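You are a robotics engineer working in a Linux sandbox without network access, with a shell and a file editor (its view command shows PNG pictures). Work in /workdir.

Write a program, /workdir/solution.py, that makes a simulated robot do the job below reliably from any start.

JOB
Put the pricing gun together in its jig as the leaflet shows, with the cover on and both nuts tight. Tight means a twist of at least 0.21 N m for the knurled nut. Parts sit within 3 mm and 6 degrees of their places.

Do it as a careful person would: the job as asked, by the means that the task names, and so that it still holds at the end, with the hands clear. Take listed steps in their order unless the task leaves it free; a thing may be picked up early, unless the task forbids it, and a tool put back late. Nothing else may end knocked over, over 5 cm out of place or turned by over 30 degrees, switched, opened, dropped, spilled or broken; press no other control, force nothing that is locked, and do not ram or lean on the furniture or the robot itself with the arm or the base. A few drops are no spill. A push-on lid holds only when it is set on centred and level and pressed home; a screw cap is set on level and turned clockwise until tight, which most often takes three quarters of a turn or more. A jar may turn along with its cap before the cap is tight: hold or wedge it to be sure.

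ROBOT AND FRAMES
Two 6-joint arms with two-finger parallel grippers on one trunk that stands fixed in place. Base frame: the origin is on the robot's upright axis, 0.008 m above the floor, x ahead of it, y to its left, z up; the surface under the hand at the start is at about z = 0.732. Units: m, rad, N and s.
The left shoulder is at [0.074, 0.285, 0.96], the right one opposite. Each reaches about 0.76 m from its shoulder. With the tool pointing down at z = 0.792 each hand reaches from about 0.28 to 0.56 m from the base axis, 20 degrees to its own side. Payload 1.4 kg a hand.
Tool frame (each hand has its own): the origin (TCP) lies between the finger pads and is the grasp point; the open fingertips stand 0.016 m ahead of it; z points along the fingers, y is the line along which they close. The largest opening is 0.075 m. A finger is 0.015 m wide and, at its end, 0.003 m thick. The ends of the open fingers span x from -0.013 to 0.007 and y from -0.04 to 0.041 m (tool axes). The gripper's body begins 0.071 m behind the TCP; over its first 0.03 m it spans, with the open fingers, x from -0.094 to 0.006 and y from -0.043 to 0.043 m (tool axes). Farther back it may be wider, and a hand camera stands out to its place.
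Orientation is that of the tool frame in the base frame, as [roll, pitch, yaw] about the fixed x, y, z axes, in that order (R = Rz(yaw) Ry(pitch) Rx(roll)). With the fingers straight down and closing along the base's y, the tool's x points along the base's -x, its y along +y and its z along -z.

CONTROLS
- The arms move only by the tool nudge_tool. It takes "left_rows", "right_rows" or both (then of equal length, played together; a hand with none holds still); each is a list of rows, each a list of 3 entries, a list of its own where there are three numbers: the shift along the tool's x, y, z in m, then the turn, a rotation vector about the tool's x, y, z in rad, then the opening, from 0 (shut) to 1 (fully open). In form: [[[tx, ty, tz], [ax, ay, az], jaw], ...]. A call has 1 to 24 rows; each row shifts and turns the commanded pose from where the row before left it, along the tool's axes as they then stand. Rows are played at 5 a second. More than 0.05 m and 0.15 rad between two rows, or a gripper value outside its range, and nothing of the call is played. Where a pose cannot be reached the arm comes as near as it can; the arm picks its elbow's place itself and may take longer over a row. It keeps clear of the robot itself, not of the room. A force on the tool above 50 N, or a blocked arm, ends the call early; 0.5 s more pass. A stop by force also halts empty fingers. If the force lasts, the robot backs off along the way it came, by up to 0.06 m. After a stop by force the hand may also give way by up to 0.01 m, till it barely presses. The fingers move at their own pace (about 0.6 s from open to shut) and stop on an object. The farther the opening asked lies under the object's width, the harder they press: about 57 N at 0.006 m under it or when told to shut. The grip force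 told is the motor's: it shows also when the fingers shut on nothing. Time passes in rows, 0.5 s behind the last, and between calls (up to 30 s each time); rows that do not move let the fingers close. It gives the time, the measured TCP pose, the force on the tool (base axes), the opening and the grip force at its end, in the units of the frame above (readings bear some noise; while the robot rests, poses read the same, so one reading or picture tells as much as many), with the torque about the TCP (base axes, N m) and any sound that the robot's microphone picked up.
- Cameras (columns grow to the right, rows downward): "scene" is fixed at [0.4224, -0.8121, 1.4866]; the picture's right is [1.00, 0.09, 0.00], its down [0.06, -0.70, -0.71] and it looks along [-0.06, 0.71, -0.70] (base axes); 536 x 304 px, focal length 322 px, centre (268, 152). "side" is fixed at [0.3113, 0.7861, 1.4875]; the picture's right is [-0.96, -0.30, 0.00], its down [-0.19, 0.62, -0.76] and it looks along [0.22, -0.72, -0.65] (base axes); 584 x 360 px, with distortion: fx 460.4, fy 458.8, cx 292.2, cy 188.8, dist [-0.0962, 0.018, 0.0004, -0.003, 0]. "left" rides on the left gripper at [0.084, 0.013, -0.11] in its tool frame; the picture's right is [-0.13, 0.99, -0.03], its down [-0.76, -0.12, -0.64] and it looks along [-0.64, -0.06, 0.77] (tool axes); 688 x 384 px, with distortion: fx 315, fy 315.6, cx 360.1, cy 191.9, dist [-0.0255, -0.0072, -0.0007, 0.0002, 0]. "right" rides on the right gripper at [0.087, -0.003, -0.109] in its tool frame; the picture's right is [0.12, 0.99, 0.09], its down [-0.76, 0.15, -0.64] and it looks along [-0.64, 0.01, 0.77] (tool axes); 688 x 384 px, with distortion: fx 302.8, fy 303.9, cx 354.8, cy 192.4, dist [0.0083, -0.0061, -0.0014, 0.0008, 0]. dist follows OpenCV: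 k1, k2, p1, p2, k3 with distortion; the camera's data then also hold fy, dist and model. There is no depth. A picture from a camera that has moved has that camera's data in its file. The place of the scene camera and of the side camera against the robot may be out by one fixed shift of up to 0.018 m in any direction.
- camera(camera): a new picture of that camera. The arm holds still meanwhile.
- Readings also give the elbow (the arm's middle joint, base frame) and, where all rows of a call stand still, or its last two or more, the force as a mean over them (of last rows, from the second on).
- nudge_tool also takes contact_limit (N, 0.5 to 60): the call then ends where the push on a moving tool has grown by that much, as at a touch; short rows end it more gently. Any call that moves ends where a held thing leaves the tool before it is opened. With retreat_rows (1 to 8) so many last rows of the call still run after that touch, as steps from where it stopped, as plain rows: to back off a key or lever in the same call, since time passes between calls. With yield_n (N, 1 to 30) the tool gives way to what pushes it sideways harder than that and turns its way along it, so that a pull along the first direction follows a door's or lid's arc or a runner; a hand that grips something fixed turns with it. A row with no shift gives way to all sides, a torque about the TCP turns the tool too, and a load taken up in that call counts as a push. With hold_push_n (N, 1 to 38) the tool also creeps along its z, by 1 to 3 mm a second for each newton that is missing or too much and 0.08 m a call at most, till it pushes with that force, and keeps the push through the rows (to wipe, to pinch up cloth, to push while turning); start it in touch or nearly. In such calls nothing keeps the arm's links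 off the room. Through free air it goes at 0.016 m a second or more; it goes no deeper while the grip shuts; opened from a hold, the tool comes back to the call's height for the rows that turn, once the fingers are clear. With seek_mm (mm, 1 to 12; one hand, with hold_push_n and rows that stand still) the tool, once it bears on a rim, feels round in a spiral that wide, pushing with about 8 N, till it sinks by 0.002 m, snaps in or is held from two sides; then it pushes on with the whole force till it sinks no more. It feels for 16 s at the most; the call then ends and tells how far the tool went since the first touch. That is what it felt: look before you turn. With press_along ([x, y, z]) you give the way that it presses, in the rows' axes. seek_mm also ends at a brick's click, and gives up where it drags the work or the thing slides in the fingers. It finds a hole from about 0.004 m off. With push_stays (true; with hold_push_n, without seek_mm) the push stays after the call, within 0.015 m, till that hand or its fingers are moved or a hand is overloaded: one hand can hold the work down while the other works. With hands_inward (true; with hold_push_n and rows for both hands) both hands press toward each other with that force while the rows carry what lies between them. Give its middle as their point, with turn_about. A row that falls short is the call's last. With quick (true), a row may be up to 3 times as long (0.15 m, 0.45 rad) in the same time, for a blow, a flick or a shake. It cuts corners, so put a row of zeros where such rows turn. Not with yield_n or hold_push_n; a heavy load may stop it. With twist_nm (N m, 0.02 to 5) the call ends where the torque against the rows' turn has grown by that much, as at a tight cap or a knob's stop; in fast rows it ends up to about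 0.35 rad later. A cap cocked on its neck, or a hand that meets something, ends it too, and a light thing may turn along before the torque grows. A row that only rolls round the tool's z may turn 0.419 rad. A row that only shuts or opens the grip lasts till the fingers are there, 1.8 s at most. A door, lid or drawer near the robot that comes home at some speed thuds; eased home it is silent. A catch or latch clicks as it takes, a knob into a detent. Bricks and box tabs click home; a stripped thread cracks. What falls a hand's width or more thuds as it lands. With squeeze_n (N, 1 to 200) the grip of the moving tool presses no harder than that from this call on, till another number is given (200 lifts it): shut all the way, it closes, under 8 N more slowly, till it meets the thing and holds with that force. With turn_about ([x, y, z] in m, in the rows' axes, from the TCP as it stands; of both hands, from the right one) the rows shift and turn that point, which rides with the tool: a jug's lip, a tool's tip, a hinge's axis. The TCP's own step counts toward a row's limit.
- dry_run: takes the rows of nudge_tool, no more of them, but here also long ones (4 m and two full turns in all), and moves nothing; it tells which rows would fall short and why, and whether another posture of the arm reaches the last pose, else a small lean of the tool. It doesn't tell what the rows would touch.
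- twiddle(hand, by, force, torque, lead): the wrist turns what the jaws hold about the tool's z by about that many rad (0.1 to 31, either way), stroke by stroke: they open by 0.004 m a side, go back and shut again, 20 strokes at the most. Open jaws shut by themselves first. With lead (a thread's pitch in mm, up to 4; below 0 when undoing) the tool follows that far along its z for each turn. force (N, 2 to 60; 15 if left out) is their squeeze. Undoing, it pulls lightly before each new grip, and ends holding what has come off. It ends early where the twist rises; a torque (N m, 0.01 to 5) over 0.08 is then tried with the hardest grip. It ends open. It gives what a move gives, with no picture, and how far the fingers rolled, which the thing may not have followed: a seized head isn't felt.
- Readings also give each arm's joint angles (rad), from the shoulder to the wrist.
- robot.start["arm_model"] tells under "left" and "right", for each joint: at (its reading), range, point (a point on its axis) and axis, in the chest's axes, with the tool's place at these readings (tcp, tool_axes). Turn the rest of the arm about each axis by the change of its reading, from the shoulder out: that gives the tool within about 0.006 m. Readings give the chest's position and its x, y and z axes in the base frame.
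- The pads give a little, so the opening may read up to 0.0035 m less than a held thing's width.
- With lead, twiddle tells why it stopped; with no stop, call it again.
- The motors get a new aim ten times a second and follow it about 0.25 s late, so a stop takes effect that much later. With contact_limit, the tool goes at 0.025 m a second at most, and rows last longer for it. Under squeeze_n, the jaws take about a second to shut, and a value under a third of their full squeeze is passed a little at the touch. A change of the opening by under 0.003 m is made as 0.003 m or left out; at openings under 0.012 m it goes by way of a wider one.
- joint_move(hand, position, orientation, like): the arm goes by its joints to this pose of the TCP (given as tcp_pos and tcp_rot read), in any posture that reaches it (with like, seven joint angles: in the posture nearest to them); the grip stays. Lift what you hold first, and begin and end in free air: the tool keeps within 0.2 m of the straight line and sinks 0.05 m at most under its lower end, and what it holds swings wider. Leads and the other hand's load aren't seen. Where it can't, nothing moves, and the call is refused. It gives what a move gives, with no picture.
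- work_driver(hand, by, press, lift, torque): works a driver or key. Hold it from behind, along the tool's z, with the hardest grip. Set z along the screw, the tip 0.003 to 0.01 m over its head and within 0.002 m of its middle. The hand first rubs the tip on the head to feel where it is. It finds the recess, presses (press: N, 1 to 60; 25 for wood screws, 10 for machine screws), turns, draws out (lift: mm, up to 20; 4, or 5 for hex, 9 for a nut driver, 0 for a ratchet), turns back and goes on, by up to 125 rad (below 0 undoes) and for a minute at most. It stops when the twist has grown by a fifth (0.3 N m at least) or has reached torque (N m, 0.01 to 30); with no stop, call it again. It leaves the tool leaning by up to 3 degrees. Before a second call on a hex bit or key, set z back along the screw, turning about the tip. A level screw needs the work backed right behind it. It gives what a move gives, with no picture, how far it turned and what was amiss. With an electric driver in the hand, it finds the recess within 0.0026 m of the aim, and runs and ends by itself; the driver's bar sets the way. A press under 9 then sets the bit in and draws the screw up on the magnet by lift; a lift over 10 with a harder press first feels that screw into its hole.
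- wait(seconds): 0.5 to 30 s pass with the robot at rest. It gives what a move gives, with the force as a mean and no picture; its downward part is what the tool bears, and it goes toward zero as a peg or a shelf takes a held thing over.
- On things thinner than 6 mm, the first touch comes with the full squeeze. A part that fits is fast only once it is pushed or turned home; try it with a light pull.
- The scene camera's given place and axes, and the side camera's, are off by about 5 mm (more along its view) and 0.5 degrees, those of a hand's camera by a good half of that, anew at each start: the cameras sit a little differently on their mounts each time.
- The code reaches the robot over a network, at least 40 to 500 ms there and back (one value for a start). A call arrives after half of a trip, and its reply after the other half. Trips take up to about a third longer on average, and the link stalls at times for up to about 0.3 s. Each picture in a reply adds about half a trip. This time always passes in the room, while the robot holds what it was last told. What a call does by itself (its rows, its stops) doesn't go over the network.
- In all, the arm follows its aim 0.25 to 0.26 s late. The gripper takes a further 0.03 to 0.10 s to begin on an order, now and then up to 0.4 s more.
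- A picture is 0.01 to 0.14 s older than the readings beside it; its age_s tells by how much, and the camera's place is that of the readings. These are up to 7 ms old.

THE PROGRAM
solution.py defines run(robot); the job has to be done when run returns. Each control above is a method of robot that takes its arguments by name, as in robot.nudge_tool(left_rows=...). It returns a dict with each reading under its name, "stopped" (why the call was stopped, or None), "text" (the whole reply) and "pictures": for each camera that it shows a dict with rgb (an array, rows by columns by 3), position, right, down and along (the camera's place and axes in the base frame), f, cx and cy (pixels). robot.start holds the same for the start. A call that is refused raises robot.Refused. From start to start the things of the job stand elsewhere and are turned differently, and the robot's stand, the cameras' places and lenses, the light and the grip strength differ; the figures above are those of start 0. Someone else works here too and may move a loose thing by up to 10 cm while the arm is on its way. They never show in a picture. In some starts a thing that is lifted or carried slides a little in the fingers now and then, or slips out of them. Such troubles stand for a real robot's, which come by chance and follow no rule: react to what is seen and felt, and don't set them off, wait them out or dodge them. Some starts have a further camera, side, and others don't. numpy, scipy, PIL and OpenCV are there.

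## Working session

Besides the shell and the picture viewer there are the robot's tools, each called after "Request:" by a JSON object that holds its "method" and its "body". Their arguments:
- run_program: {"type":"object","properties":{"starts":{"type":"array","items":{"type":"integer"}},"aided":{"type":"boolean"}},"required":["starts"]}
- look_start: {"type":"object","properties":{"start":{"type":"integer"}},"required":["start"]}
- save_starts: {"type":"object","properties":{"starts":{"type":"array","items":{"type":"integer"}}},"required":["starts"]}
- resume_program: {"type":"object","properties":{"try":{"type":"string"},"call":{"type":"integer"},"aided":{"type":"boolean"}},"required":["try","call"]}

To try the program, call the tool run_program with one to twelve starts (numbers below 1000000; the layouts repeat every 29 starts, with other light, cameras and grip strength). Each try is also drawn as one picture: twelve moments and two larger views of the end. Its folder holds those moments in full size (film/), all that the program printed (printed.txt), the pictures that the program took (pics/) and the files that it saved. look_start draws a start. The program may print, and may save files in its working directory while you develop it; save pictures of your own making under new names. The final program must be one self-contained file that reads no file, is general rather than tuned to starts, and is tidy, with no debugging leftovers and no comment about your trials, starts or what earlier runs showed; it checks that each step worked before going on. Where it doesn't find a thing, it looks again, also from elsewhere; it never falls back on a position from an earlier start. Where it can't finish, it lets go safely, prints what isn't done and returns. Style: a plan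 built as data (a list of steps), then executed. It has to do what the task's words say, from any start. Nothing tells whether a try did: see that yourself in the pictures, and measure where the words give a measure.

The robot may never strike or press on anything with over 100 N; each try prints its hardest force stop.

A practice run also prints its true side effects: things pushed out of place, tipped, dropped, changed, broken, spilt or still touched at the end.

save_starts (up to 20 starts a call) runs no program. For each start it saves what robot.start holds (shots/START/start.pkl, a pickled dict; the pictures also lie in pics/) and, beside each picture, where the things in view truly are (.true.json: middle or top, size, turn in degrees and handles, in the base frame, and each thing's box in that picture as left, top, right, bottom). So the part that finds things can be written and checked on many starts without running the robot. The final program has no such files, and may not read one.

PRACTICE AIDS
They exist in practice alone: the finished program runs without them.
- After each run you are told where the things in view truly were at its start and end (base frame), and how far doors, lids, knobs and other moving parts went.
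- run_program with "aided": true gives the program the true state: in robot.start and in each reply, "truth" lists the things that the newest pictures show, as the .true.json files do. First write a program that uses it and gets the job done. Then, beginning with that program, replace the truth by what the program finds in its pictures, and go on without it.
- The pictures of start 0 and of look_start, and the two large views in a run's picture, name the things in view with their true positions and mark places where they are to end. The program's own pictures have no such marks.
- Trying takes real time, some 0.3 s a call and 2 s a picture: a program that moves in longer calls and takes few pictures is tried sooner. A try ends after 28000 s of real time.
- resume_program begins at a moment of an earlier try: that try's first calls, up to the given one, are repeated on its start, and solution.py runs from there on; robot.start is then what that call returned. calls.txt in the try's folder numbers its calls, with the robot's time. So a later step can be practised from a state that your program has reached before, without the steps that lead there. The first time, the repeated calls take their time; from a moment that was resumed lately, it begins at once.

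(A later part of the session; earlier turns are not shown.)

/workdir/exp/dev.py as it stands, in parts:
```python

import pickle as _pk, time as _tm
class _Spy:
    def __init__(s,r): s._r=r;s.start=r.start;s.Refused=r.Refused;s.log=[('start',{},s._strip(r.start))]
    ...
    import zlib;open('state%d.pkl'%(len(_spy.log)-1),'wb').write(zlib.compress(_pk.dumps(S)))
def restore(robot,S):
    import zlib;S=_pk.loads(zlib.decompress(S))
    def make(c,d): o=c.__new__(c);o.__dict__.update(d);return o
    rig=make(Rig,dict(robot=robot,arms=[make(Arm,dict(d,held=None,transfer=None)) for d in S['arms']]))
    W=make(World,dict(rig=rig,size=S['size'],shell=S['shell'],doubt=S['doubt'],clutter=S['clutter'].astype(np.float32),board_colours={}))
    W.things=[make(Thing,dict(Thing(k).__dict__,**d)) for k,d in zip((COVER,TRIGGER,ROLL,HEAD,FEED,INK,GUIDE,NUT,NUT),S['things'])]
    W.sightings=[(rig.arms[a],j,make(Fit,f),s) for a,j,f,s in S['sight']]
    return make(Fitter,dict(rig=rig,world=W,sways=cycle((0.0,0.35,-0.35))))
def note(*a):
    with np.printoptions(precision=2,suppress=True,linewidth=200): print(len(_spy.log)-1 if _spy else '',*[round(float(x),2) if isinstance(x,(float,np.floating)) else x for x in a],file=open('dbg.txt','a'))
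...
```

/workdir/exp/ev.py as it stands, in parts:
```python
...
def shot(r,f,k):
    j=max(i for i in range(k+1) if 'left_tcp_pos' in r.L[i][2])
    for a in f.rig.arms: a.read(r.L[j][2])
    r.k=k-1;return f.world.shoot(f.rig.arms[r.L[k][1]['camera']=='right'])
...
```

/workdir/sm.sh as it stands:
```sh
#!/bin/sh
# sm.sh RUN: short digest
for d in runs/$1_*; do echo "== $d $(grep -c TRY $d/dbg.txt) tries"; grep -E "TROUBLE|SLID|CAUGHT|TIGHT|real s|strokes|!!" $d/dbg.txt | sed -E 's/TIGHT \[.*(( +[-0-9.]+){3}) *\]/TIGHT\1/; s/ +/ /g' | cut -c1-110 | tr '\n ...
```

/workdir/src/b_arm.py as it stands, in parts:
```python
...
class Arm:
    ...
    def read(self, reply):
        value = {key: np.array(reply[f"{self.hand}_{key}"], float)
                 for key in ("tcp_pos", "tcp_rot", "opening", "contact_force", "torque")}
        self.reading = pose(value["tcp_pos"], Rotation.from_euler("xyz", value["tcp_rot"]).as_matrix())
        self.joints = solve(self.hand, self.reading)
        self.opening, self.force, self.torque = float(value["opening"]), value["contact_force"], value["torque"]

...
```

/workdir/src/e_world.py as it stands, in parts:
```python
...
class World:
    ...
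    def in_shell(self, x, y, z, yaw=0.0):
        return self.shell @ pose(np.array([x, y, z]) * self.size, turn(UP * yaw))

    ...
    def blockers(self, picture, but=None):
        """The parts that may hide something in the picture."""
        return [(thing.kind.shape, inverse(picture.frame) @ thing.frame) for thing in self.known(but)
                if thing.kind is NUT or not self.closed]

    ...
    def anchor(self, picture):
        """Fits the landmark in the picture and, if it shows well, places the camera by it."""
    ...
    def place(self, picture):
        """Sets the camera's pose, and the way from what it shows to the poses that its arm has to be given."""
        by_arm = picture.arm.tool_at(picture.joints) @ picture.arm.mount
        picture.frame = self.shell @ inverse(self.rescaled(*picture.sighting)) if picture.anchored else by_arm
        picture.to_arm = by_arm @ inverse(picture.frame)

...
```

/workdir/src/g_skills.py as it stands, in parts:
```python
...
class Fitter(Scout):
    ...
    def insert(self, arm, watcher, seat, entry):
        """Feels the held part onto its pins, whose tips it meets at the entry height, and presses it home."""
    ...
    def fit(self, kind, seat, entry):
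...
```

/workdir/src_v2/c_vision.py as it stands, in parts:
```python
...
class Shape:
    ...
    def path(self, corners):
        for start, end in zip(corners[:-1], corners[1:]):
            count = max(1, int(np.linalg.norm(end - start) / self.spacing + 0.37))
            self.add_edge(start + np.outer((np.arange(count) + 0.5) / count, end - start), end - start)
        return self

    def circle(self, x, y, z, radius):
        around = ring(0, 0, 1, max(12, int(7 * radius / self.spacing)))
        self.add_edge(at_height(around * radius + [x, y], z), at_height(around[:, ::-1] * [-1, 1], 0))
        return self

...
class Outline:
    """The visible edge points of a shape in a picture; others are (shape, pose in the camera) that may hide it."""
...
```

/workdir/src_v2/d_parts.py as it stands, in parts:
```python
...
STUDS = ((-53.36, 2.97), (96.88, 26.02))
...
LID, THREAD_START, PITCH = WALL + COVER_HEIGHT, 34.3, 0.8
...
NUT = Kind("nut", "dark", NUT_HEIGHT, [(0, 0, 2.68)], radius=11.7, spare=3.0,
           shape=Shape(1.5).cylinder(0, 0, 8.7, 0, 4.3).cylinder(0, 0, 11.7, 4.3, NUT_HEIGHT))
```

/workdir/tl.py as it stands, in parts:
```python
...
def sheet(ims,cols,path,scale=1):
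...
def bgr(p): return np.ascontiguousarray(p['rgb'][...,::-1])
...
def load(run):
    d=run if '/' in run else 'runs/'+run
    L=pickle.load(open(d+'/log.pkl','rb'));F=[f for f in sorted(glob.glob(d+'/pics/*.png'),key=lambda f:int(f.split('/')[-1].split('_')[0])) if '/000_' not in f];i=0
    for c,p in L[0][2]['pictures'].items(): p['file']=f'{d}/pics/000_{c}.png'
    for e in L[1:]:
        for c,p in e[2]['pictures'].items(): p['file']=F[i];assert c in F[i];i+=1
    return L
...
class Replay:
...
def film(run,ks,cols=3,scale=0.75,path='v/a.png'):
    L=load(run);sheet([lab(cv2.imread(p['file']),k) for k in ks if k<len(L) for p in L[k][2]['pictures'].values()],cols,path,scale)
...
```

Request:
{"method": "run_program", "body": {"starts": [75,76,77,78,79,80,81,82,83,84,85,86], "aided": true}}

```text
start 75: the program ran to its end; ended at 655 s after 384 calls; force stops 0; side effects: none; picture: runs/023_start75/film.png
truly, at the start (base frame, m): price label roll middle [0.432, -0.17, 0.755], turned -68.0 degrees; guide roller middle [0.506, -0.154, 0.755], turned 43.0 degrees; feed wheel middle [0.39, -0.265, 0.755], turned 26.0 degrees; ink roller middle [0.368, -0.319, 0.746], turned -97.0 degrees; print head middle [0.53, 0.365, 0.755], turned 140.0 degrees; trigger lever middle [0.503, 0.231, 0.755], turned 124.0 degrees; pricing gun cover middle [0.322, 0.222, 0.753], turned -136.0 degrees; knurled nut middle [0.281, -0.285, 0.742], turned 55.0 degrees; knurled nut middle [0.289, -0.013, 0.751], turned -22.0 degrees; pricing gun parts board middle [0.386, 0.066, 0.744], turned -97.0 degrees; pricing gun shell middle [0.449, 0.057, 0.764], turned -97.0 degrees; pen pot middle [0.277, -0.467, 0.784], turned 163.0 degrees; yellow t-shirt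 middle [0.656, -0.311, 0.772], its own corners (two of the hem, then the upper outer ends) [[0.574, -0.291, 0.737], [0.666, -0.284, 0.737], [0.66, -0.414, 0.736], [0.607, -0.23, 0.736]], the middle of its top edge [0.735, -0.39, 0.742], 17% lying open
truly, at the end (base frame, m): price label roll middle [0.487, 0.071, 0.759], turned -44.0 degrees; feed wheel middle [0.421, 0.129, 0.759], turned 16.0 degrees; trigger lever middle [0.423, 0.028, 0.759], turned -96.0 degrees; pricing gun cover middle [0.45, 0.058, 0.765], turned -97.0 degrees; knurled nut middle [0.464, -0.045, 0.782], turned 44.0 degrees; knurled nut middle [0.46, 0.112, 0.782], turned 43.0 degrees; pen pot middle [0.277, -0.467, 0.784], turned 163.0 degrees; pricing gun parts board middle [0.387, 0.066, 0.744], turned -97.0 degrees; pricing gun shell middle [0.45, 0.057, 0.764], turned -97.0 degrees; yellow t-shirt middle [0.656, -0.311, 0.772], its own corners (two of the hem, then the upper outer ends) [[0.574, -0.291, 0.737], [0.666, -0.284, 0.737], [0.66, -0.414, 0.736], [0.607, -0.23, 0.736]], the middle of its top edge [0.735, -0.39, 0.742], 17% lying open
find the jig and the parts
lay the nuts ready
fit the print head
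fit the ink roller
fit the feed wheel
  the feed wheel is not where it was
fit the label roll
fit the guide roller
fit the trigger
put the cover on
screw on the nut at the head
screw on the nut at the handle
take the hands clear
The pricing gun is together, with both nuts tight.

start 76: the program ran to its end; ended at 570 s after 312 calls; force stops 0; side effects: none; picture: runs/023_start76/film.png
truly, at the start (base frame, m): price label roll middle [0.553, -0.393, 0.754], turned -2.0 degrees; guide roller middle [0.644, -0.234, 0.754], turned -52.0 degrees; feed wheel middle [0.418, -0.385, 0.754], turned -107.0 degrees; ink roller middle [0.405, -0.124, 0.762], turned -80.0 degrees; print head middle [0.555, 0.243, 0.762], turned 97.0 degrees; trigger lever middle [0.503, 0.198, 0.762], turned 85.0 degrees; pricing gun cover middle [0.389, 0.088, 0.761], turned -104.0 degrees; knurled nut middle [0.404, -0.324, 0.759], turned -116.0 degrees; knurled nut middle [0.487, -0.433, 0.75], turned -154.0 degrees; spray bottle middle [0.309, -0.499, 0.879], turned 123.0 degrees; pricing gun parts board middle [0.463, -0.028, 0.752], turned -95.0 degrees; pricing gun shell middle [0.522, -0.035, 0.771], turned -95.0 degrees
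truly, at the end (base frame, m): price label roll middle [0.557, -0.02, 0.766], turned 33.0 degrees; guide roller middle [0.561, 0.026, 0.766], turned -22.0 degrees; feed wheel middle [0.493, 0.031, 0.766], turned -42.0 degrees; ink roller middle [0.493, 0.07, 0.766], turned -50.0 degrees; print head middle [0.533, 0.053, 0.766], turned -96.0 degrees; trigger lever middle [0.498, -0.062, 0.766], turned -94.0 degrees; pricing gun cover middle [0.523, -0.035, 0.772], turned -96.0 degrees; knurled nut middle [0.53, 0.016, 0.787], turned 31.0 degrees; knurled nut middle [0.538, -0.13, 0.787], turned -1.0 degrees; spray bottle middle [0.309, -0.499, 0.879], turned 123.0 degrees; pricing gun parts board middle [0.463, -0.028, 0.752], turned -95.0 degrees
find the jig and the parts
lay the nuts ready
fit the print head
fit the ink roller
fit the feed wheel
  the feed wheel is not where it was
fit the label roll
fit the guide roller
fit the trigger
put the cover on
screw on the nut at the head
screw on the nut at the handle
take the hands clear
The pricing gun is together, with both nuts tight.

start 77: the program ran to its end; ended at 519 s after 325 calls; force stops 0; side effects: none; picture: runs/023_start77/film.png
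truly, at the start (base frame, m): price label roll middle [0.597, -0.137, 0.751], turned -43.0 degrees; guide roller middle [0.508, -0.133, 0.751], turned 92.0 degrees; feed wheel middle [0.449, -0.133, 0.751], turned 164.0 degrees; ink roller middle [0.343, -0.041, 0.751], turned -120.0 degrees; print head middle [0.568, 0.306, 0.751], turned 168.0 degrees; trigger lever middle [0.622, 0.384, 0.751], turned 25.0 degrees; pricing gun cover middle [0.366, 0.339, 0.75], turned -155.0 degrees; knurled nut middle [0.429, -0.086, 0.747], turned 79.0 degrees; knurled nut middle [0.411, -0.022, 0.747], turned -34.0 degrees; pricing gun parts board middle [0.464, 0.086, 0.741], turned -94.0 degrees; pricing gun shell middle [0.525, 0.081, 0.76], turned -94.0 degrees; pen pot middle [0.513, -0.407, 0.781], turned -175.0 degrees
truly, at the end (base frame, m): price label roll middle [0.562, 0.096, 0.755], turned -11.0 degrees; guide roller middle [0.566, 0.144, 0.755], turned 142.0 degrees; feed wheel middle [0.495, 0.148, 0.755], turned -143.0 degrees; ink roller middle [0.494, 0.188, 0.755], turned -65.0 degrees; print head middle [0.535, 0.171, 0.755], turned -94.0 degrees; trigger lever middle [0.503, 0.051, 0.755], turned -92.0 degrees; pricing gun cover middle [0.527, 0.08, 0.761], turned -95.0 degrees; knurled nut middle [0.534, 0.133, 0.777], turned -60.0 degrees; knurled nut middle [0.545, -0.018, 0.777], turned 129.0 degrees; pen pot middle [0.513, -0.407, 0.781], turned -175.0 degrees; pricing gun parts board middle [0.466, 0.086, 0.741], turned -94.0 degrees; pricing gun shell middle [0.527, 0.08, 0.76], turned -94.0 degrees
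find the jig and the parts
lay the nuts ready
fit the print head
fit the ink roller
fit the feed wheel
fit the label roll
fit the guide roller
fit the trigger
put the cover on
screw on the nut at the head
screw on the nut at the handle
take the hands clear
The pricing gun is together, with both nuts tight.

start 78: the program ran to its end; ended at 478 s after 316 calls; force stops 0; side effects: none; picture: runs/023_start78/film.png
truly, at the start (base frame, m): price label roll middle [0.604, -0.198, 0.753], turned -92.0 degrees; guide roller middle [0.445, -0.089, 0.753], turned 160.0 degrees; feed wheel middle [0.375, -0.1, 0.753], turned -154.0 degrees; ink roller middle [0.468, -0.205, 0.753], turned -27.0 degrees; print head middle [0.578, 0.279, 0.753], turned 20.0 degrees; trigger lever middle [0.494, 0.237, 0.753], turned -104.0 degrees; pricing gun cover middle [0.377, 0.133, 0.752], turned -88.0 degrees; knurled nut middle [0.46, -0.255, 0.75], turned 135.0 degrees; knurled nut middle [0.406, -0.268, 0.75], turned 144.0 degrees; pricing gun parts board middle [0.468, 0.018, 0.743], turned -85.0 degrees; pricing gun shell middle [0.528, 0.023, 0.762], turned -85.0 degrees
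truly, at the end (base frame, m): price label roll middle [0.559, 0.043, 0.757], turned -70.0 degrees; guide roller middle [0.556, 0.09, 0.757], turned -177.0 degrees; feed wheel middle [0.487, 0.083, 0.757], turned -111.0 degrees; ink roller middle [0.48, 0.121, 0.757], turned 8.0 degrees; print head middle [0.522, 0.112, 0.757], turned -85.0 degrees; trigger lever middle [0.507, -0.01, 0.757], turned -86.0 degrees; pricing gun cover middle [0.528, 0.022, 0.763], turned -85.0 degrees; knurled nut middle [0.561, -0.069, 0.779], turned -58.0 degrees; knurled nut middle [0.527, 0.074, 0.779], turned -37.0 degrees; pricing gun parts board middle [0.468, 0.018, 0.743], turned -85.0 degrees; pricing gun shell middle [0.528, 0.022, 0.762], turned -85.0 degrees
find the jig and the parts
lay the nuts ready
fit the print head
fit the ink roller
fit the feed wheel
fit the label roll
fit the guide roller
fit the trigger
put the cover on
screw on the nut at the head
screw on the nut at the handle
take the hands clear
The pricing gun is together, with both nuts tight.

start 79: the program ran to its end; ended at 677 s after 499 calls; force stops 1, the hardest at 50 N; side effects: none; picture: runs/023_start79/film.png
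truly, at the start (base frame, m): price label roll middle [0.494, -0.229, 0.765], turned -161.0 degrees; guide roller middle [0.589, -0.072, 0.76], turned -65.0 degrees; feed wheel middle [0.484, -0.147, 0.769], turned 163.0 degrees; ink roller middle [0.565, -0.038, 0.76], turned 32.0 degrees; print head middle [0.503, 0.374, 0.769], turned 107.0 degrees; trigger lever middle [0.392, 0.384, 0.769], turned -100.0 degrees; pricing gun cover middle [0.275, 0.25, 0.767], turned -92.0 degrees; knurled nut middle [0.494, -0.082, 0.765], turned -83.0 degrees; knurled nut middle [0.314, -0.184, 0.765], turned 11.0 degrees; pricing gun parts board middle [0.389, 0.12, 0.758], turned -89.0 degrees; pricing gun shell middle [0.45, 0.12, 0.777], turned -89.0 degrees
truly, at the end (base frame, m): price label roll middle [0.482, 0.137, 0.773], turned -40.0 degrees; print head middle [0.449, 0.21, 0.773], turned -89.0 degrees; trigger lever middle [0.428, 0.088, 0.773], turned -86.0 degrees; pricing gun cover middle [0.449, 0.118, 0.779], turned -89.0 degrees; knurled nut middle [0.451, 0.172, 0.795], turned -103.0 degrees; knurled nut middle [0.475, 0.023, 0.795], turned -95.0 degrees; pricing gun parts board middle [0.387, 0.119, 0.758], turned -89.0 degrees; pricing gun shell middle [0.449, 0.119, 0.777], turned -89.0 degrees
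find the jig and the parts
lay the nuts ready
fit the print head
fit the ink roller
fit the feed wheel
fit the label roll
  the label roll is not where it was
fit the guide roller
fit the trigger
  the trigger slipped out of the fingers
put the cover on
screw on the nut at the head
  the fingers did not close on the nut
  the nut is not where it was
screw on the nut at the handle
take the hands clear
The pricing gun is together, with both nuts tight.

start 80: the program ran to its end; ended at 706 s after 519 calls; force stops 0; side effects: gun board hangs over the edge; picture: runs/023_start80/film.png
truly, at the start (base frame, m): price label roll middle [0.591, -0.178, 0.751], turned 109.0 degrees; guide roller middle [0.468, -0.19, 0.751], turned -116.0 degrees; feed wheel middle [0.492, -0.279, 0.743], turned -54.0 degrees; ink roller middle [0.539, -0.283, 0.743], turned -78.0 degrees; print head middle [0.573, 0.302, 0.751], turned -125.0 degrees; trigger lever middle [0.529, 0.415, 0.751], turned 151.0 degrees; pricing gun cover middle [0.369, 0.273, 0.75], turned -88.0 degrees; knurled nut middle [0.417, -0.245, 0.739], turned 110.0 degrees; knurled nut middle [0.386, -0.077, 0.748], turned 137.0 degrees; pricing gun parts board middle [0.444, 0.112, 0.741], turned -90.0 degrees; pricing gun shell middle [0.504, 0.111, 0.76], turned -90.0 degrees
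truly, at the end (base frame, m): price label roll middle [0.425, 0.093, 0.755], turned -120.0 degrees; guide roller middle [0.389, 0.122, 0.755], turned -22.0 degrees; feed wheel middle [0.347, 0.066, 0.755], turned 90.0 degrees; print head middle [0.35, 0.112, 0.755], turned -38.0 degrees; trigger lever middle [0.429, 0.019, 0.755], turned -39.0 degrees; pricing gun cover middle [0.419, 0.055, 0.761], turned -38.0 degrees; knurled nut middle [0.508, 0.017, 0.777], turned 108.0 degrees; knurled nut middle [0.38, 0.09, 0.777], turned 161.0 degrees; spray bottle middle [0.364, 0.617, 0.867], turned 169.0 degrees; pricing gun shell middle [0.419, 0.056, 0.76], turned -38.0 degrees; pricing gun parts board middle [0.381, 0.009, 0.741], turned -38.0 degrees
find the jig and the parts
lay the nuts ready
fit the print head
fit the ink roller
  the ink roller is not where it was
fit the feed wheel
fit the label roll
fit the guide roller
fit the trigger
  the trigger lies otherwise than it seemed
put the cover on
screw on the nut at the head
screw on the nut at the handle
  the fingers lost the nut
  the fingers lost the nut
  the fingers lost the nut
  the fingers lost the nut
  the fingers lost the nut
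take the hands clear
The pricing gun is together, with both nuts tight.

start 81: the program ran to its end; ended at 478 s after 312 calls; force stops 0; side effects: none; picture: runs/023_start81/film.png
truly, at the start (base frame, m): price label roll middle [0.565, -0.281, 0.759], turned 66.0 degrees; guide roller middle [0.471, -0.15, 0.761], turned 115.0 degrees; feed wheel middle [0.524, -0.374, 0.753], turned -17.0 degrees; ink roller middle [0.447, -0.28, 0.761], turned -114.0 degrees; print head middle [0.56, 0.258, 0.761], turned 119.0 degrees; trigger lever middle [0.443, 0.258, 0.761], turned -160.0 degrees; pricing gun cover middle [0.334, 0.105, 0.76], turned -88.0 degrees; knurled nut middle [0.595, -0.193, 0.749], turned -179.0 degrees; knurled nut middle [0.353, -0.275, 0.758], turned -62.0 degrees; pricing gun parts board middle [0.416, 0.026, 0.751], turned -93.0 degrees; pricing gun shell middle [0.477, 0.021, 0.77], turned -93.0 degrees
truly, at the end (base frame, m): price label roll middle [0.512, 0.038, 0.765], turned 162.0 degrees; guide roller middle [0.515, 0.086, 0.765], turned 121.0 degrees; feed wheel middle [0.444, 0.088, 0.765], turned -9.0 degrees; print head middle [0.483, 0.113, 0.765], turned -94.0 degrees; trigger lever middle [0.452, -0.008, 0.765], turned -93.0 degrees; pricing gun cover middle [0.477, 0.022, 0.771], turned -94.0 degrees; knurled nut middle [0.483, 0.074, 0.787], turned 153.0 degrees; knurled nut middle [0.497, -0.077, 0.787], turned 32.0 degrees; pen pot middle [0.482, 0.543, 0.791], turned 72.0 degrees; pricing gun parts board middle [0.416, 0.026, 0.751], turned -93.0 degrees; pricing gun shell middle [0.477, 0.021, 0.77], turned -94.0 degrees
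find the jig and the parts
lay the nuts ready
fit the print head
fit the ink roller
fit the feed wheel
fit the label roll
fit the guide roller
fit the trigger
  the trigger lies otherwise than it seemed
put the cover on
screw on the nut at the head
screw on the nut at the handle
take the hands clear
The pricing gun is together, with both nuts tight.

start 82: the program ran to its end; ended at 507 s after 340 calls; force stops 0; side effects: none; picture: runs/023_start82/film.png
truly, at the start (base frame, m): price label roll middle [0.552, -0.33, 0.751], turned 74.0 degrees; guide roller middle [0.435, -0.357, 0.754], turned -98.0 degrees; feed wheel middle [0.534, -0.251, 0.754], turned 166.0 degrees; ink roller middle [0.321, -0.294, 0.754], turned -1.0 degrees; print head middle [0.541, 0.16, 0.754], turned -15.0 degrees; trigger lever middle [0.399, 0.215, 0.754], turned 100.0 degrees; pricing gun cover middle [0.306, 0.094, 0.752], turned -91.0 degrees; knurled nut middle [0.472, -0.374, 0.75], turned 93.0 degrees; knurled nut middle [0.278, -0.379, 0.75], turned -79.0 degrees; pricing gun parts board middle [0.385, -0.053, 0.743], turned -91.0 degrees; pricing gun shell middle [0.448, -0.055, 0.762], turned -91.0 degrees; pen pot middle [0.529, -0.583, 0.783], turned 46.0 degrees
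truly, at the end (base frame, m): price label roll middle [0.481, -0.037, 0.758], turned 122.0 degrees; feed wheel middle [0.411, 0.013, 0.758], turned -146.0 degrees; ink roller middle [0.408, 0.054, 0.758], turned 110.0 degrees; print head middle [0.451, 0.039, 0.758], turned -93.0 degrees; trigger lever middle [0.423, -0.087, 0.758], turned -90.0 degrees; pricing gun cover middle [0.446, -0.055, 0.764], turned -92.0 degrees; knurled nut middle [0.451, 0.0, 0.78], turned -125.0 degrees; knurled nut middle [0.471, -0.154, 0.78], turned 123.0 degrees; pricing gun parts board middle [0.384, -0.053, 0.743], turned -91.0 degrees; pen pot middle [0.529, -0.583, 0.783], turned 46.0 degrees; pricing gun shell middle [0.447, -0.055, 0.762], turned -92.0 degrees; yellow t-shirt middle [0.691, -0.4, 0.771], its own corners (two of the hem, then the upper outer ends) [[0.608, -0.389, 0.736], [0.699, -0.372, 0.736], [0.706, -0.502, 0.735], [0.635, -0.325, 0.735]], the middle of its top edge [0.778, -0.47, 0.741], 17% lying open
find the jig and the parts
lay the nuts ready
fit the print head
fit the ink roller
fit the feed wheel
fit the label roll
fit the guide roller
  the guide roller does not go on
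fit the trigger
put the cover on
screw on the nut at the head
screw on the nut at the handle
take the hands clear
The pricing gun is together, with both nuts tight.

start 83: the program did not end by itself; ended at 35 s after 26 calls; force stops 0; side effects: none; picture: runs/023_start83/film.png
truly, at the start (base frame, m): price label roll middle [0.294, -0.258, 0.758], turned 115.0 degrees; guide roller middle [0.457, -0.321, 0.749], turned -82.0 degrees; feed wheel middle [0.4, -0.134, 0.758], turned 30.0 degrees; ink roller middle [0.554, -0.068, 0.749], turned -89.0 degrees; print head middle [0.528, 0.271, 0.758], turned -8.0 degrees; trigger lever middle [0.418, 0.303, 0.758], turned -69.0 degrees; pricing gun cover middle [0.321, 0.196, 0.756], turned -96.0 degrees; knurled nut middle [0.482, -0.192, 0.754], turned 43.0 degrees; knurled nut middle [0.566, -0.207, 0.746], turned -49.0 degrees; pricing gun parts board middle [0.395, 0.053, 0.747], turned -94.0 degrees; pricing gun shell middle [0.454, 0.048, 0.766], turned -94.0 degrees; pricing gun leaflet middle [0.723, 0.344, 0.871], turned -83.0 degrees
truly, at the end (base frame, m): price label roll middle [0.294, -0.258, 0.758], turned 115.0 degrees; guide roller middle [0.457, -0.321, 0.749], turned -82.0 degrees; feed wheel middle [0.4, -0.134, 0.758], turned 30.0 degrees; ink roller middle [0.554, -0.068, 0.749], turned -89.0 degrees; print head middle [0.528, 0.271, 0.758], turned -8.0 degrees; trigger lever middle [0.418, 0.303, 0.758], turned -69.0 degrees; pricing gun cover middle [0.321, 0.196, 0.756], turned -96.0 degrees; knurled nut middle [0.482, -0.192, 0.754], turned 43.0 degrees; knurled nut middle [0.566, -0.207, 0.746], turned -49.0 degrees; pricing gun shell middle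 [0.454, 0.048, 0.766], turned -94.0 degrees; pricing gun parts board middle [0.395, 0.053, 0.747], turned -94.0 degrees; pricing gun leaflet middle [0.723, 0.344, 0.871], turned -83.0 degrees
find the jig and the parts

start 84: the program ran to its end; ended at 601 s after 472 calls; force stops 0; side effects: none; picture: runs/023_start84/film.png
truly, at the start (base frame, m): price label roll middle [0.468, -0.306, 0.748], turned 103.0 degrees; guide roller middle [0.459, -0.124, 0.756], turned 161.0 degrees; feed wheel middle [0.631, -0.206, 0.752], turned 163.0 degrees; ink roller middle [0.502, -0.191, 0.756], turned -104.0 degrees; print head middle [0.555, 0.362, 0.756], turned 139.0 degrees; trigger lever middle [0.552, 0.262, 0.756], turned -59.0 degrees; pricing gun cover middle [0.359, 0.165, 0.755], turned -110.0 degrees; knurled nut middle [0.499, -0.158, 0.753], turned -116.0 degrees; knurled nut middle [0.587, -0.125, 0.753], turned 44.0 degrees; pricing gun parts board middle [0.464, 0.079, 0.746], turned -91.0 degrees; pricing gun shell middle [0.525, 0.076, 0.765], turned -91.0 degrees
truly, at the end (base frame, m): price label roll middle [0.56, 0.093, 0.76], turned 99.0 degrees; guide roller middle [0.561, 0.142, 0.76], turned 157.0 degrees; feed wheel middle [0.491, 0.142, 0.76], turned -117.0 degrees; ink roller middle [0.488, 0.182, 0.76], turned -80.0 degrees; print head middle [0.53, 0.167, 0.76], turned -91.0 degrees; trigger lever middle [0.503, 0.046, 0.76], turned -90.0 degrees; pricing gun cover middle [0.526, 0.076, 0.766], turned -92.0 degrees; knurled nut middle [0.548, -0.02, 0.782], turned 58.0 degrees; knurled nut middle [0.53, 0.129, 0.782], turned -130.0 degrees; pricing gun parts board middle [0.465, 0.079, 0.746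], turned -91.0 degrees; pricing gun shell middle [0.526, 0.076, 0.765], turned -92.0 degrees
find the jig and the parts
lay the nuts ready
fit the print head
fit the ink roller
fit the feed wheel
fit the label roll
fit the guide roller
fit the trigger
put the cover on
screw on the nut at the head
screw on the nut at the handle
take the hands clear
The pricing gun is together, with both nuts tight.

start 85: the program ran to its end; ended at 886 s after 599 calls; force stops 0; side effects: none; picture: runs/023_start85/film.png
truly, at the start (base frame, m): price label roll middle [0.327, -0.305, 0.752], turned 154.0 degrees; guide roller middle [0.314, -0.033, 0.761], turned 172.0 degrees; feed wheel middle [0.368, -0.07, 0.761], turned 96.0 degrees; ink roller middle [0.582, -0.127, 0.752], turned -58.0 degrees; print head middle [0.601, 0.27, 0.757], turned 134.0 degrees; trigger lever middle [0.429, 0.296, 0.761], turned -46.0 degrees; pricing gun cover middle [0.332, 0.19, 0.759], turned -104.0 degrees; knurled nut middle [0.456, -0.154, 0.757], turned -56.0 degrees; knurled nut middle [0.389, -0.268, 0.757], turned -117.0 degrees; pricing gun parts board middle [0.412, 0.054, 0.75], turned -94.0 degrees; pricing gun shell middle [0.471, 0.049, 0.769], turned -94.0 degrees
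truly, at the end (base frame, m): price label roll middle [0.505, 0.064, 0.764], turned -101.0 degrees; guide roller middle [0.509, 0.111, 0.764], turned -150.0 degrees; feed wheel middle [0.44, 0.114, 0.764], turned 130.0 degrees; ink roller middle [0.439, 0.154, 0.764], turned -33.0 degrees; print head middle [0.479, 0.137, 0.764], turned -95.0 degrees; trigger lever middle [0.447, 0.021, 0.764], turned -93.0 degrees; pricing gun cover middle [0.472, 0.048, 0.77], turned -95.0 degrees; knurled nut middle [0.488, -0.046, 0.786], turned -80.0 degrees; knurled nut middle [0.478, 0.1, 0.786], turned -100.0 degrees; pen pot middle [0.544, 0.504, 0.791], turned 176.0 degrees; pricing gun parts board middle [0.412, 0.054, 0.75], turned -94.0 degrees; pricing gun shell middle [0.471, 0.049, 0.769], turned -95.0 degrees
find the jig and the parts
lay the nuts ready
fit the print head
fit the ink roller
fit the feed wheel
fit the label roll
fit the guide roller
fit the trigger
put the cover on
  the cover slipped out of the fingers
  the cover is nowhere to be seen
  the cover is not where it was
  the cover is nowhere to be seen
  the cover is nowhere to be seen
screw on the nut at the head
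screw on the nut at the handle
take the hands clear
The pricing gun is together, with both nuts tight.

start 86: the program ran to its end; ended at 677 s after 391 calls; force stops 0; side effects: none; picture: runs/023_start86/film.png
truly, at the start (base frame, m): price label roll middle [0.35, -0.231, 0.767], turned 44.0 degrees; guide roller middle [0.507, -0.323, 0.759], turned -152.0 degrees; feed wheel middle [0.322, -0.314, 0.759], turned 118.0 degrees; ink roller middle [0.499, -0.227, 0.767], turned -84.0 degrees; print head middle [0.577, 0.164, 0.759], turned 15.0 degrees; trigger lever middle [0.553, 0.278, 0.767], turned -125.0 degrees; pricing gun cover middle [0.288, 0.286, 0.766], turned 98.0 degrees; knurled nut middle [0.418, -0.202, 0.763], turned 40.0 degrees; knurled nut middle [0.383, -0.302, 0.755], turned 8.0 degrees; pricing gun parts board middle [0.394, 0.055, 0.757], turned -95.0 degrees; pricing gun shell middle [0.454, 0.049, 0.776], turned -95.0 degrees; yellow t-shirt middle [0.678, -0.311, 0.786], its own corners (two of the hem, then the upper outer ends) [[0.595, -0.294, 0.75], [0.687, -0.284, 0.75], [0.686, -0.413, 0.749], [0.626, -0.232, 0.75]], the middle of its top edge [0.76, -0.387, 0.755], 17% lying open; pen pot middle [0.689, 0.004, 0.797], turned 31.0 degrees
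truly, at the end (base frame, m): price label roll middle [0.35, -0.231, 0.767], turned 44.0 degrees; feed wheel middle [0.322, -0.314, 0.759], turned 118.0 degrees; ink roller middle [0.499, -0.227, 0.767], turned -84.0 degrees; print head middle [0.577, 0.164, 0.759], turned 15.0 degrees; trigger lever middle [0.553, 0.278, 0.767], turned -125.0 degrees; pricing gun cover middle [0.288, 0.286, 0.766], turned 98.0 degrees; knurled nut middle [0.418, -0.202, 0.763], turned 40.0 degrees; knurled nut middle [0.383, -0.302, 0.755], turned 8.0 degrees; pricing gun parts board middle [0.394, 0.055, 0.757], turned -95.0 degrees; pricing gun shell middle [0.454, 0.049, 0.776], turned -95.0 degrees; yellow t-shirt middle [0.678, -0.311, 0.786], its own corners (two of the hem, then the upper outer ends) [[0.595, -0.294, 0.75], [0.687, -0.284, 0.75], [0.686, -0.413, 0.749], [0.626, -0.232, 0.75]], the middle of its top edge [0.76, -0.387, 0.755], 17% lying open
find the jig and the parts
lay the nuts ready
  the cover is nowhere to be seen
  the cover is nowhere to be seen
  the cover is nowhere to be seen
  the cover is nowhere to be seen
  the cover is nowhere to be seen
  the cover is nowhere to be seen
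  the cover is nowhere to be seen
  the cover is nowhere to be seen
  the cover is nowhere to be seen
  the cover is nowhere to be seen
Not done: lay the nuts ready; fit the print head; fit the ink roller; fit the feed wheel; fit the label roll; fit the guide roller; fit the trigger; put the cover on; screw on the nut at the head; screw on the nut at the handle
```

```bash
cd /workdir; ./sm.sh 023 | sed -E 's/[0-9]+ TROUBLE the cover is nowhere to be seen\|/N|/g' | cut -c1-620; cat runs/023_start83/dbg.txt | cut -c1-120; ls runs/023_start83; cat exp/ev.py | head -40
```

```text
== runs/023_start75 13 tries
77 TROUBLE the feed wheel is not where it was|248 strokes left 210.0 -0.0|302 TIGHT 0.34 0.41 0.63|323 strokes right 150.0 5.0|381 TIGHT 0.24 0.4 0.41|384 real s 1156.68 cpu 39.29|
== runs/023_start76 10 tries
70 TROUBLE the feed wheel is not where it was|204 strokes left 140.0 30.0|248 TIGHT [0.1 0.6]|260 SLID|268 strokes right 140.0 20.0|309 TIGHT [0.1 0.68]|312 real s 1043.15 cpu 36.13|
== runs/023_start77 10 tries
207 SLID|217 strokes left 200.0 10.0|249 TIGHT [0.1 0.53]|250 !! ["left hand out of reach, approached as far as the arm can: row 1 (row 1: the arm can't take that pose |269 strokes right 110.0 30.0|322 TIGHT 0.33 0.44 0.56|325 real s 1011.87 cpu 35.16|
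== runs/023_start78 11 tries
204 strokes left 180.0 15.0|234 !! ['stopped in row 14 (left hand): the held thing left the tool; the commanded pose is now the measured o|242 TIGHT 0.01 0.39 0.47|265 strokes right 130.0 25.0|313 TIGHT 0.2 0.38 0.44|316 real s 969.54 cpu 34.37|
== runs/023_start79 9 tries
114 TROUBLE the label roll is not where it was|187 !! ['stopped in row 5 (left hand): the held thing left the tool; the commanded pose is now the measured on|187 TROUBLE the trigger slipped out of the fingers|224 !! ['stops so far: 1, the hardest at 50 N', 'stopped in row 1 (left hand): the force on the tool passed it|226 !! ['stops so far: 1, the hardest at 50 N']|228 !! ['stops so far: 1, the hardest at 50 N']|230 !! ['stops so far: 1, the hardest at 50 N']|232 !! ['stops so far: 1, the hardest at 50 N']|234 !! ['stops so far: 1, the hardest at 50 N']|236 !! ['stops so far: 1, the hardest at 50 N']|238 !! ['sto
== runs/023_start80 9 tries
49 TROUBLE the ink roller is not where it was|155 SLID|179 TROUBLE the trigger lies otherwise than it seemed|233 strokes left 200.0 10.0|270 TIGHT 0.37 0.31 0.51|292 strokes left 140.0 30.0|328 TROUBLE the fingers lost the nut|330 strokes left 140.0 30.0|337 TROUBLE the fingers lost the nut|339 strokes left 140.0 30.0|346 TROUBLE the fingers lost the nut|348 strokes left 140.0 30.0|358 TROUBLE the fingers lost the nut|360 strokes left 140.0 30.0|367 TROUBLE the fingers lost the nut|397 strokes left 150.0 25.0|516 TIGHT 0.3 0.45 0.4|519 real s 1482.96 cpu 45.58|
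== runs/023_start81 10 tries
143 TROUBLE the trigger lies otherwise than it seemed|219 strokes left 210.0 5.0|251 TIGHT [0.1 0.49 0.56]|273 strokes right 150.0 10.0|309 TIGHT 0.22 0.28 0.55|312 real s 867.66 cpu 36.01|
== runs/023_start82 10 tries
124 SLID|130 SLID|137 TROUBLE the guide roller does not go on|141 SLID|236 strokes left 210.0 15.0|263 !! ['stopped in row 16 (left hand): the held thing left the tool; the commanded pose is now the measured o|275 TIGHT 0.18 0.49 0.45|296 strokes right 170.0 -0.0|337 TIGHT 0.29 0.42 0.5|340 real s 969.19 cpu 34.98|
== runs/023_start83 0 tries

== runs/023_start84 9 tries
230 strokes left 160.0 20.0|278 TIGHT 0.34 0.39 0.46|300 strokes right 110.0 30.0|469 TIGHT 0.33 0.42 0.53|470 !! ["right hand out of reach, approached as far as the arm can: row 1 (row 1: the arm can't take that pose|472 real s 1272.95 cpu 38.1|
== runs/023_start85 13 tries
196 !! ['stopped in row 8 (right hand): the held thing left the tool; the commanded pose is now the measured o|196 TROUBLE the cover slipped out of the fingers|N|256 TROUBLE the cover is not where it was|N|N|437 strokes left 210.0 5.0|497 TIGHT 0.28 0.41 0.54|530 strokes right 140.0 10.0|596 TIGHT 0.24 0.41 0.47|599 real s 1556.43 cpu 132.04|
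== runs/023_start86 0 tries
N|N|N|N|N|N|N|N|N|N|391 real s 767.58 cpu 209.41|
0 STEP find the jig and the parts 0.0
26 find cover [0.89, 0.21, 0.13] (array([324.63, 196.67, 741.56]), -97, 0)
26 find trigger [1.0, 0.0] (array([422.75, 302.68, 741.06]), -70, 1)
26 find label roll [0.83, 0.09, 0.05] (array([ 291.86, -260.64,  742.89]), 0, 0)
26 find print head [0.92, 0.84, 0.0] (array([534.36, 269.45, 741.23]), -8, 0)
26 find feed wheel [0.83, 0.32, 0.24] (array([ 400.82, -137.01,  741.24]), 0, 0)
calls.txt
dbg.txt
film
film.png
pics
printed.txt
solution.py
state0.pkl
"""ev.py RUN...: survey detection and sight accuracy against truth."""
import sys,re; sys.path.insert(0,'.')
import lib
from lib import *
lib.note=lambda *a:None
def setup(run):
    r=Replay(run);f=Fitter(r);return r,f,f.world
def shot(r,f,k):
    j=max(i for i in range(k+1) if 'left_tcp_pos' in r.L[i][2])
    for a in f.rig.arms: a.read(r.L[j][2])
    r.k=k-1;return f.world.shoot(f.rig.arms[r.L[k][1]['camera']=='right'])
def bearings(r,f):
    W=f.world;ks=[k for k,e in enumerate(r.L) if e[0]=='camera'];P=[shot(r,f,k) for k in ks[:8]]
    f.find_shell(P)
    for p in P: W.anchor(p)
    for k in ks[8:14]: W.anchor(shot(r,f,k))
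    return P
def mid(W,kind,fr): return apply(fr,UP*kind.height*W.size/2)
def true_at(W,r,k):
    sh=[t for t in all_truth(r.L[:27]) if t['name']=='pricing gun shell']
    return true_things(W,sh+[t for t in (all_truth(r.L[:27]) if k is None else r.L[k][2]['truth']) if t['name']!='pricing gun shell'])
def err(W,kind,fr,T):
    c=[(np.linalg.norm(mid(W,kind,fr)-mid(W,kind,g)),g,t) for kk,g,t in T if kk is kind];d,g,t=min(c,key=lambda x:x[0])
    return (mid(W,kind,fr)-mid(W,kind,g))*1e3,lean_of(fr)/DEG-t['tilt'],0 if kind.round else wrap(yaw_of(fr)-yaw_of(g))/DEG,t['tilt']
if __name__=='__main__':
  rnd=np.random.default_rng(0)
  for run in sys.argv[1:]:
    r,f,W=setup(run);P=bearings(r,f);f.take_stock(P);T=true_at(W,r,None);out=[]
    for t in W.things:
        if t.frame is None: out.append('MISSING '+t.kind.name);continue
        e,l,y,tt=err(W,t.kind,t.frame,T)
        if np.linalg.norm(e)>8 or abs(l)>4 or abs(y)>6 or tt>3: out.append('%s %.2f %s lean %+.0f/%d yaw %.0f'%(t.kind.name,t.score,e.round(),l,tt,y))
    print(run,out,flush=True);n=0
    for line in open(f'runs/{run}/dbg.txt'):
        m=re.match(r'(\d+)  sight ([a-z ]+) ',line)
        if not m: continue
        k=int(m[1]);T=true_at(W,r,k);kind=[t.kind for t in W.things if t.kind.name==m[2]][0]
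        W.things=[Thing(kk) for kk,g,t in T]
        for t,(kk,g,_) in zip(W.things,T):
            t.frame=g
```

```bash
cd /workdir && d=runs/023_start80; awk '/strokes/{n++} n==2' $d/dbg.txt | awk '/swing/{l=$0; if ($3=="0.0" || $4=="False") print l} /  twist/{print l, "T",$3} /aim|TROUBLE|strokes|!!/{print}' | sed -E 's/ +/ /g; s/swing //; s/True open //; s/([0-9]\.[0-9])[0-9]+([] ])/\1\2/g' | cut -c1-110 | tail -48
```

```text
292 strokes left 140.0 30.0
296 aim [ 1.2 -0.7 1.7] True
298 2.4 -0.4 [11.3 -5.7 0.5] [ 1.5 -1.4 2.5 0.2 0.1 -0.4] T 0.01
299 0.0 16.6 [-5.7 4. 1.5] [-0.6 1.3 0.6 -0.6 0.2 0.0]
300 aim [-3.2 2.6 -4.8] True
301 2.4 -0.4 [-9.9 3. 0.6] [-4.4 3.2 -0.0 -0.5 -0.8 -0.0] T 0.14
302 0.0 16.3 [ 6.4 -8.3 2. ] [ 7.7 3.9 -9.7 -0.6 1.5 2.0]
309 2.4 -0.4 [-14.9 2.7 4.1] [ -9.3 -11.8 1.3 2.3 -1.4 -1.6] T 0.12
310 0.0 15.6 [ 2.4 -1.9 0. ] [-7.3 -1.3 5.4 0.0 -1.4 -0.6]
318 2.4 -2.6 [12.2 -5.4 1.3] [-8.9 11.3 0.9 -2.3 -2.0 1.7] T -0.06
319 0.0 16.6 [ 9.7 -6.4 0.6] [-6.1 -2.0 3.0 0.3 -1.3 -1. ]
325 aim [ 0. 0. -0.] False
328 TROUBLE the fingers lost the nut
```

```bash
cd /workdir && export OMP_NUM_THREADS=1 && python - <<'E'
import tl
L=tl.load('023_start80')
ks=[291,296,300,325]
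tl.film('023_start80',ks,cols=2,scale=0.75)
for k in ks:
  print(k,[(t['name'][-5:],t['centre'],t['yaw']) for t in L[k][2]['truth'] if 'nut' in t['name'] or 'shell' in t['name'] or 'board' in t['name']])
for k in range(293,312):
    if L[k][0]!='camera': o=L[k][2];print(k,len(L[k][1].get('left_rows',[])),o['left_tcp_pos'],o['left_joint angles'],o['left_contact_force'],o['time'])
E
```

```text
291 [('d nut', [0.529, 0.017, 0.781], 121.0), ('d nut', [0.507, 0.163, 0.777], 109.0), ('shell', [0.504, 0.111, 0.76], -90.0), ('board', [0.444, 0.113, 0.741], -90.0)]
296 [('d nut', [0.529, 0.017, 0.781], 121.0), ('d nut', [0.507, 0.163, 0.777], 109.0), ('shell', [0.504, 0.111, 0.76], -90.0), ('board', [0.444, 0.113, 0.741], -90.0)]
300 [('d nut', [0.529, 0.016, 0.781], -19.0), ('d nut', [0.506, 0.162, 0.777], 109.0), ('shell', [0.504, 0.11, 0.76], -90.0), ('board', [0.444, 0.113, 0.741], -90.0)]
325 [('d nut', [0.508, 0.018, 0.78], 83.0), ('d nut', [0.38, 0.091, 0.776], 161.0), ('shell', [0.419, 0.056, 0.76], -38.0), ('board', [0.381, 0.01, 0.741], -38.0)]
293 0 [0.2688, 0.3359, 0.9318] [-0.154, -0.028, 0.0, 2.049, 1.136, 1.578, -0.052] [1.6, -0.2, 0.2] 426.7
294 15 [0.5221, 0.015, 0.8231] [0.63, 1.276, 0.0, 0.431, 1.311, 2.068, 1.297] [5.6, -4.9, -1.0] 430.3
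295 1 [0.5217, 0.0136, 0.8091] [0.635, 1.302, 0.0, 0.435, 1.292, 2.075, 1.307] [4.2, -1.9, -1.0] 431.1
297 2 [0.5248, 0.0109, 0.7914] [0.635, 1.309, 0.0, 0.49, 1.216, 2.075, 1.304] [2.9, -2.4, -0.5] 432.4
298 11 [0.5291, 0.0249, 0.7889] [0.45, 1.285, 0.0, 0.55, 1.18, 1.07, -1.244] [11.3, -5.7, 0.5] 435.6
299 7 [0.5244, 0.0137, 0.7916] [0.632, 1.337, 0.0, 0.433, 1.262, 2.075, 1.307] [-5.7, 4.0, 1.5] 438.3
301 11 [0.5284, 0.0236, 0.7872] [0.45, 1.236, 0.0, 0.656, 1.1, 1.056, -1.241] [-9.9, 3.0, 0.6] 441.7
302 7 [0.5086, 0.0113, 0.7897] [0.648, 1.241, 0.0, 0.628, 1.178, 2.058, 1.292] [6.4, -8.3, 2.0] 444.7
303 2 [0.509, 0.0116, 0.7891] [0.646, 1.236, 0.0, 0.642, 1.168, 2.058, 1.295] [1.1, -4.7, 3.6] 445.6
304 2 [0.5091, 0.0119, 0.7886] [0.646, 1.246, 0.0, 0.621, 1.183, 2.058, 1.299] [-9.9, 5.3, 4.9] 446.6
305 2 [0.5119, 0.0138, 0.7887] [0.641, 1.243, 0.0, 0.63, 1.173, 2.061, 1.304] [-7.6, 2.5, 2.7] 447.6
306 1 [0.5138, 0.0156, 0.7892] [0.639, 1.237, 0.0, 0.642, 1.161, 2.072, 1.304] [-1.2, -1.1, 1.5] 448.4
307 1 [0.5153, 0.0166, 0.7889] [0.637, 1.234, 0.0, 0.651, 1.152, 2.072, 1.3] [2.7, -4.2, 3.1] 449.2
308 1 [0.5152, 0.0166, 0.7881] [0.637, 1.246, 0.0, 0.628, 1.166, 2.072, 1.302] [-10.9, 6.6, 3.7] 449.9
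309 11 [0.5127, 0.0215, 0.7887] [0.457, 1.225, 0.0, 0.674, 1.14, 1.031, -1.23] [-14.9, 2.7, 4.1] 453.1
310 7 [0.5279, 0.0202, 0.7839] [0.627, 1.253, 0.0, 0.639, 1.114, 2.101, 1.3] [2.4, -1.9, 0.0] 455.3
311 1 [0.5282, 0.0202, 0.7842] [0.627, 1.251, 0.0, 0.641, 1.114, 2.101, 1.307] [0.6, 1.0, -0.1] 456.1
```

View /workdir/v/a.png

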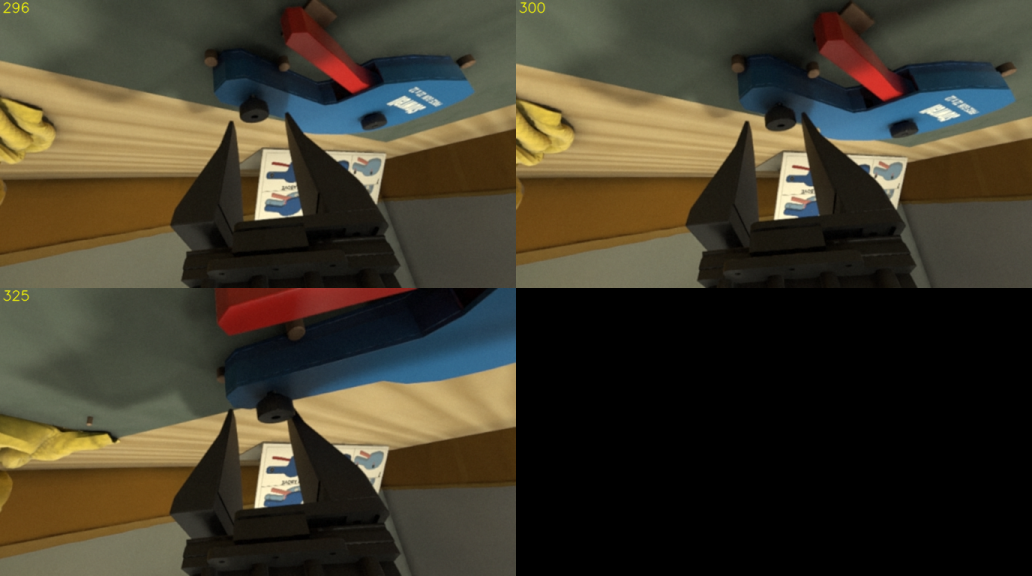

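```bash
cd /workdir && export OMP_NUM_THREADS=1 && cat lib.py && cat > exp/st.py <<'E'
"""helpers: world state at a checkpoint of a run, then pictures"""
import sys,glob,re; sys.path.insert(0,'/workdir')
import lib
from lib import *
from exp.ev import shot
lib.note=lambda *a:None
_s=open('/workdir/exp/dev.py').read();_ns=lib.__dict__;exec('import pickle as _pk\n'+_s[_s.index('def restore'):_s.index('def note')],_ns)
def state(run,k):
    r=Replay(run);ks=sorted(int(re.findall(r'state(\d+)',f)[0]) for f in glob.glob(f'runs/{run}/state*.pkl'));k0=max(x for x in ks if x<=k)
    f=_ns['restore'](r,open(f'runs/{run}/state{k0}.pkl','rb').read());return r,f,f.world,k0
def cams(r,a,b): return [k for k in range(a,min(b+1,len(r.L))) if r.L[k][0]=='camera']
E
python - <<'E'
from exp.st import *
r,f,W,k0=state('023_start80',296);ims=[]
for k in cams(r,k0+1,300):
    if k==291: [t for t in W.things if t.kind is NUT and not t.seat][0].seat=(*STUDS[1],THREAD_START)
    p=shot(r,f,k);W.anchor(p);c=W.in_shell(*STUDS[1],LID)
    print(k,p.anchored,round(p.fit.support,2),round(p.fit.visible,2),round(p.fit.count),((p.to_arm@c-c)[:3,3]*1e3).round(1),(np.sqrt(np.diag(np.linalg.inv(p.fit.information+np.eye(6))))*[1e3,1e3,1e3,57,57,57]).round(1))
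    if k in(296,300):
        im=bgr(dict(rgb=p.rgb)).copy();im=cv2.resize(im,None,fx=2.5,fy=2.5,interpolation=cv2.INTER_CUBIC)
        o=Outline(p,W.landmark,p.fit.seen,W.size,W.blockers(p))
        for q in o.place(p.fit.seen)[0]: cv2.circle(im,tuple(((q+.5)*2.5).astype(int)),1,(0,255,255),-1)
        ims.append(im[80:480,620:1620])
sheet(ims,1,'v/a.png')
E
```

```text
import glob as _g
for _f in sorted(_g.glob('/workdir/src/*.py')): exec(compile(open(_f).read(),_f,'exec'))
from tl import *
np.set_printoptions(precision=3,suppress=True,linewidth=170)
def draw(pic,items,size,k=2,box=None,im=None):
    if im is None:
        im=np.ascontiguousarray(pic.rgb[...,::-1])
    x0,y0,w,h=box or (0,0,pic.width,pic.height)
    im=cv2.warpAffine(im,np.array([[k,0,-x0*k],[0,k,-y0*k]],float),(int(w*k),int(h*k)),flags=cv2.INTER_CUBIC)
    for n,(sh,seen) in enumerate(items):
        o=Outline(pic,sh,seen,size)
        if len(o.points)==0: continue
        for u in (o.place(seen)[0]-[x0,y0])*k: cv2.circle(im,(int(u[0]*8),int(u[1]*8)),6,[(0,255,255),(0,255,0),(255,0,255)][n%3],-1,cv2.LINE_AA,3)
    return im
KINDS={'print head':HEAD,'ink roller':INK,'feed wheel':FEED,'price label roll':ROLL,'guide roller':GUIDE,'trigger lever':TRIGGER,'pricing gun cover':COVER,'knurled nut':NUT}
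def true_things(W,T):
    sh=[t for t in T if t['name']=='pricing gun shell'][0]
    S=pose([*sh['centre'][:2],sh['foot_top_z'][0]],turn(UP*sh['yaw']*DEG));C=W.shell@inverse(S)
    return [(KINDS[t['name']],C@pose(np.array(t['centre'])-UP*KINDS[t['name']].height*W.size/2,turn(UP*t['yaw']*DEG)),t) for t in T if t['name'] in KINDS]
def all_truth(L):
    out={}
    for e in L:
        for t in e[2].get('truth') or []: out[(t['name'],tuple(np.round(t.get('centre',[0]),2)) if 'nut' in t['name'] else 0)]=t
    return list(out.values())
def note(*a): print(*a)
275 True 0.84 0.9 281 [-1.6  0.8 -1.7] [1.4 0.9 0.5 0.1 0.1 0.3]
277 True 0.79 0.91 263 [-1.3  0.1 -1. ] [1.5 0.8 0.2 0.1 0.1 0.3]
280 True 0.76 0.86 240 [-1.7  0.1 -1.1] [1.5 0.9 0.2 0.1 0.1 0.4]
282 True 0.81 0.93 276 [0.2 1.1 1.2] [0.2 0.1 0.2 0.1 0.1 0.1]
284 True 0.78 0.9 260 [-0.1  2.3  2.1] [0.2 0.1 0.1 0.1 0.1 0.1]
286 True 0.81 0.91 271 [-0.1  2.1  1.6] [0.2 0.1 0.1 0.1 0.1 0.1]
288 True 0.75 0.9 251 [-0.2  1.7  0.9] [0.2 0.1 0.1 0.1 0.1 0.1]
290 True 0.81 0.9 271 [1.1 1.6 1.6] [0.2 0.1 0.1 0.1 0.1 0.1]
292 True 0.84 0.91 282 [2.1 0.5 2.2] [0.2 0.1 0.2 0.1 0.1 0.1]
296 True 0.81 0.86 257 [ 1.2 -0.8  1.7] [0.2 0.1 0.2 0.1 0.1 0.1]
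300 True 0.83 0.82 243 [-3.3  2.6 -4.9] [0.2 0.1 0.1 0.1 0.1 0.1]
```

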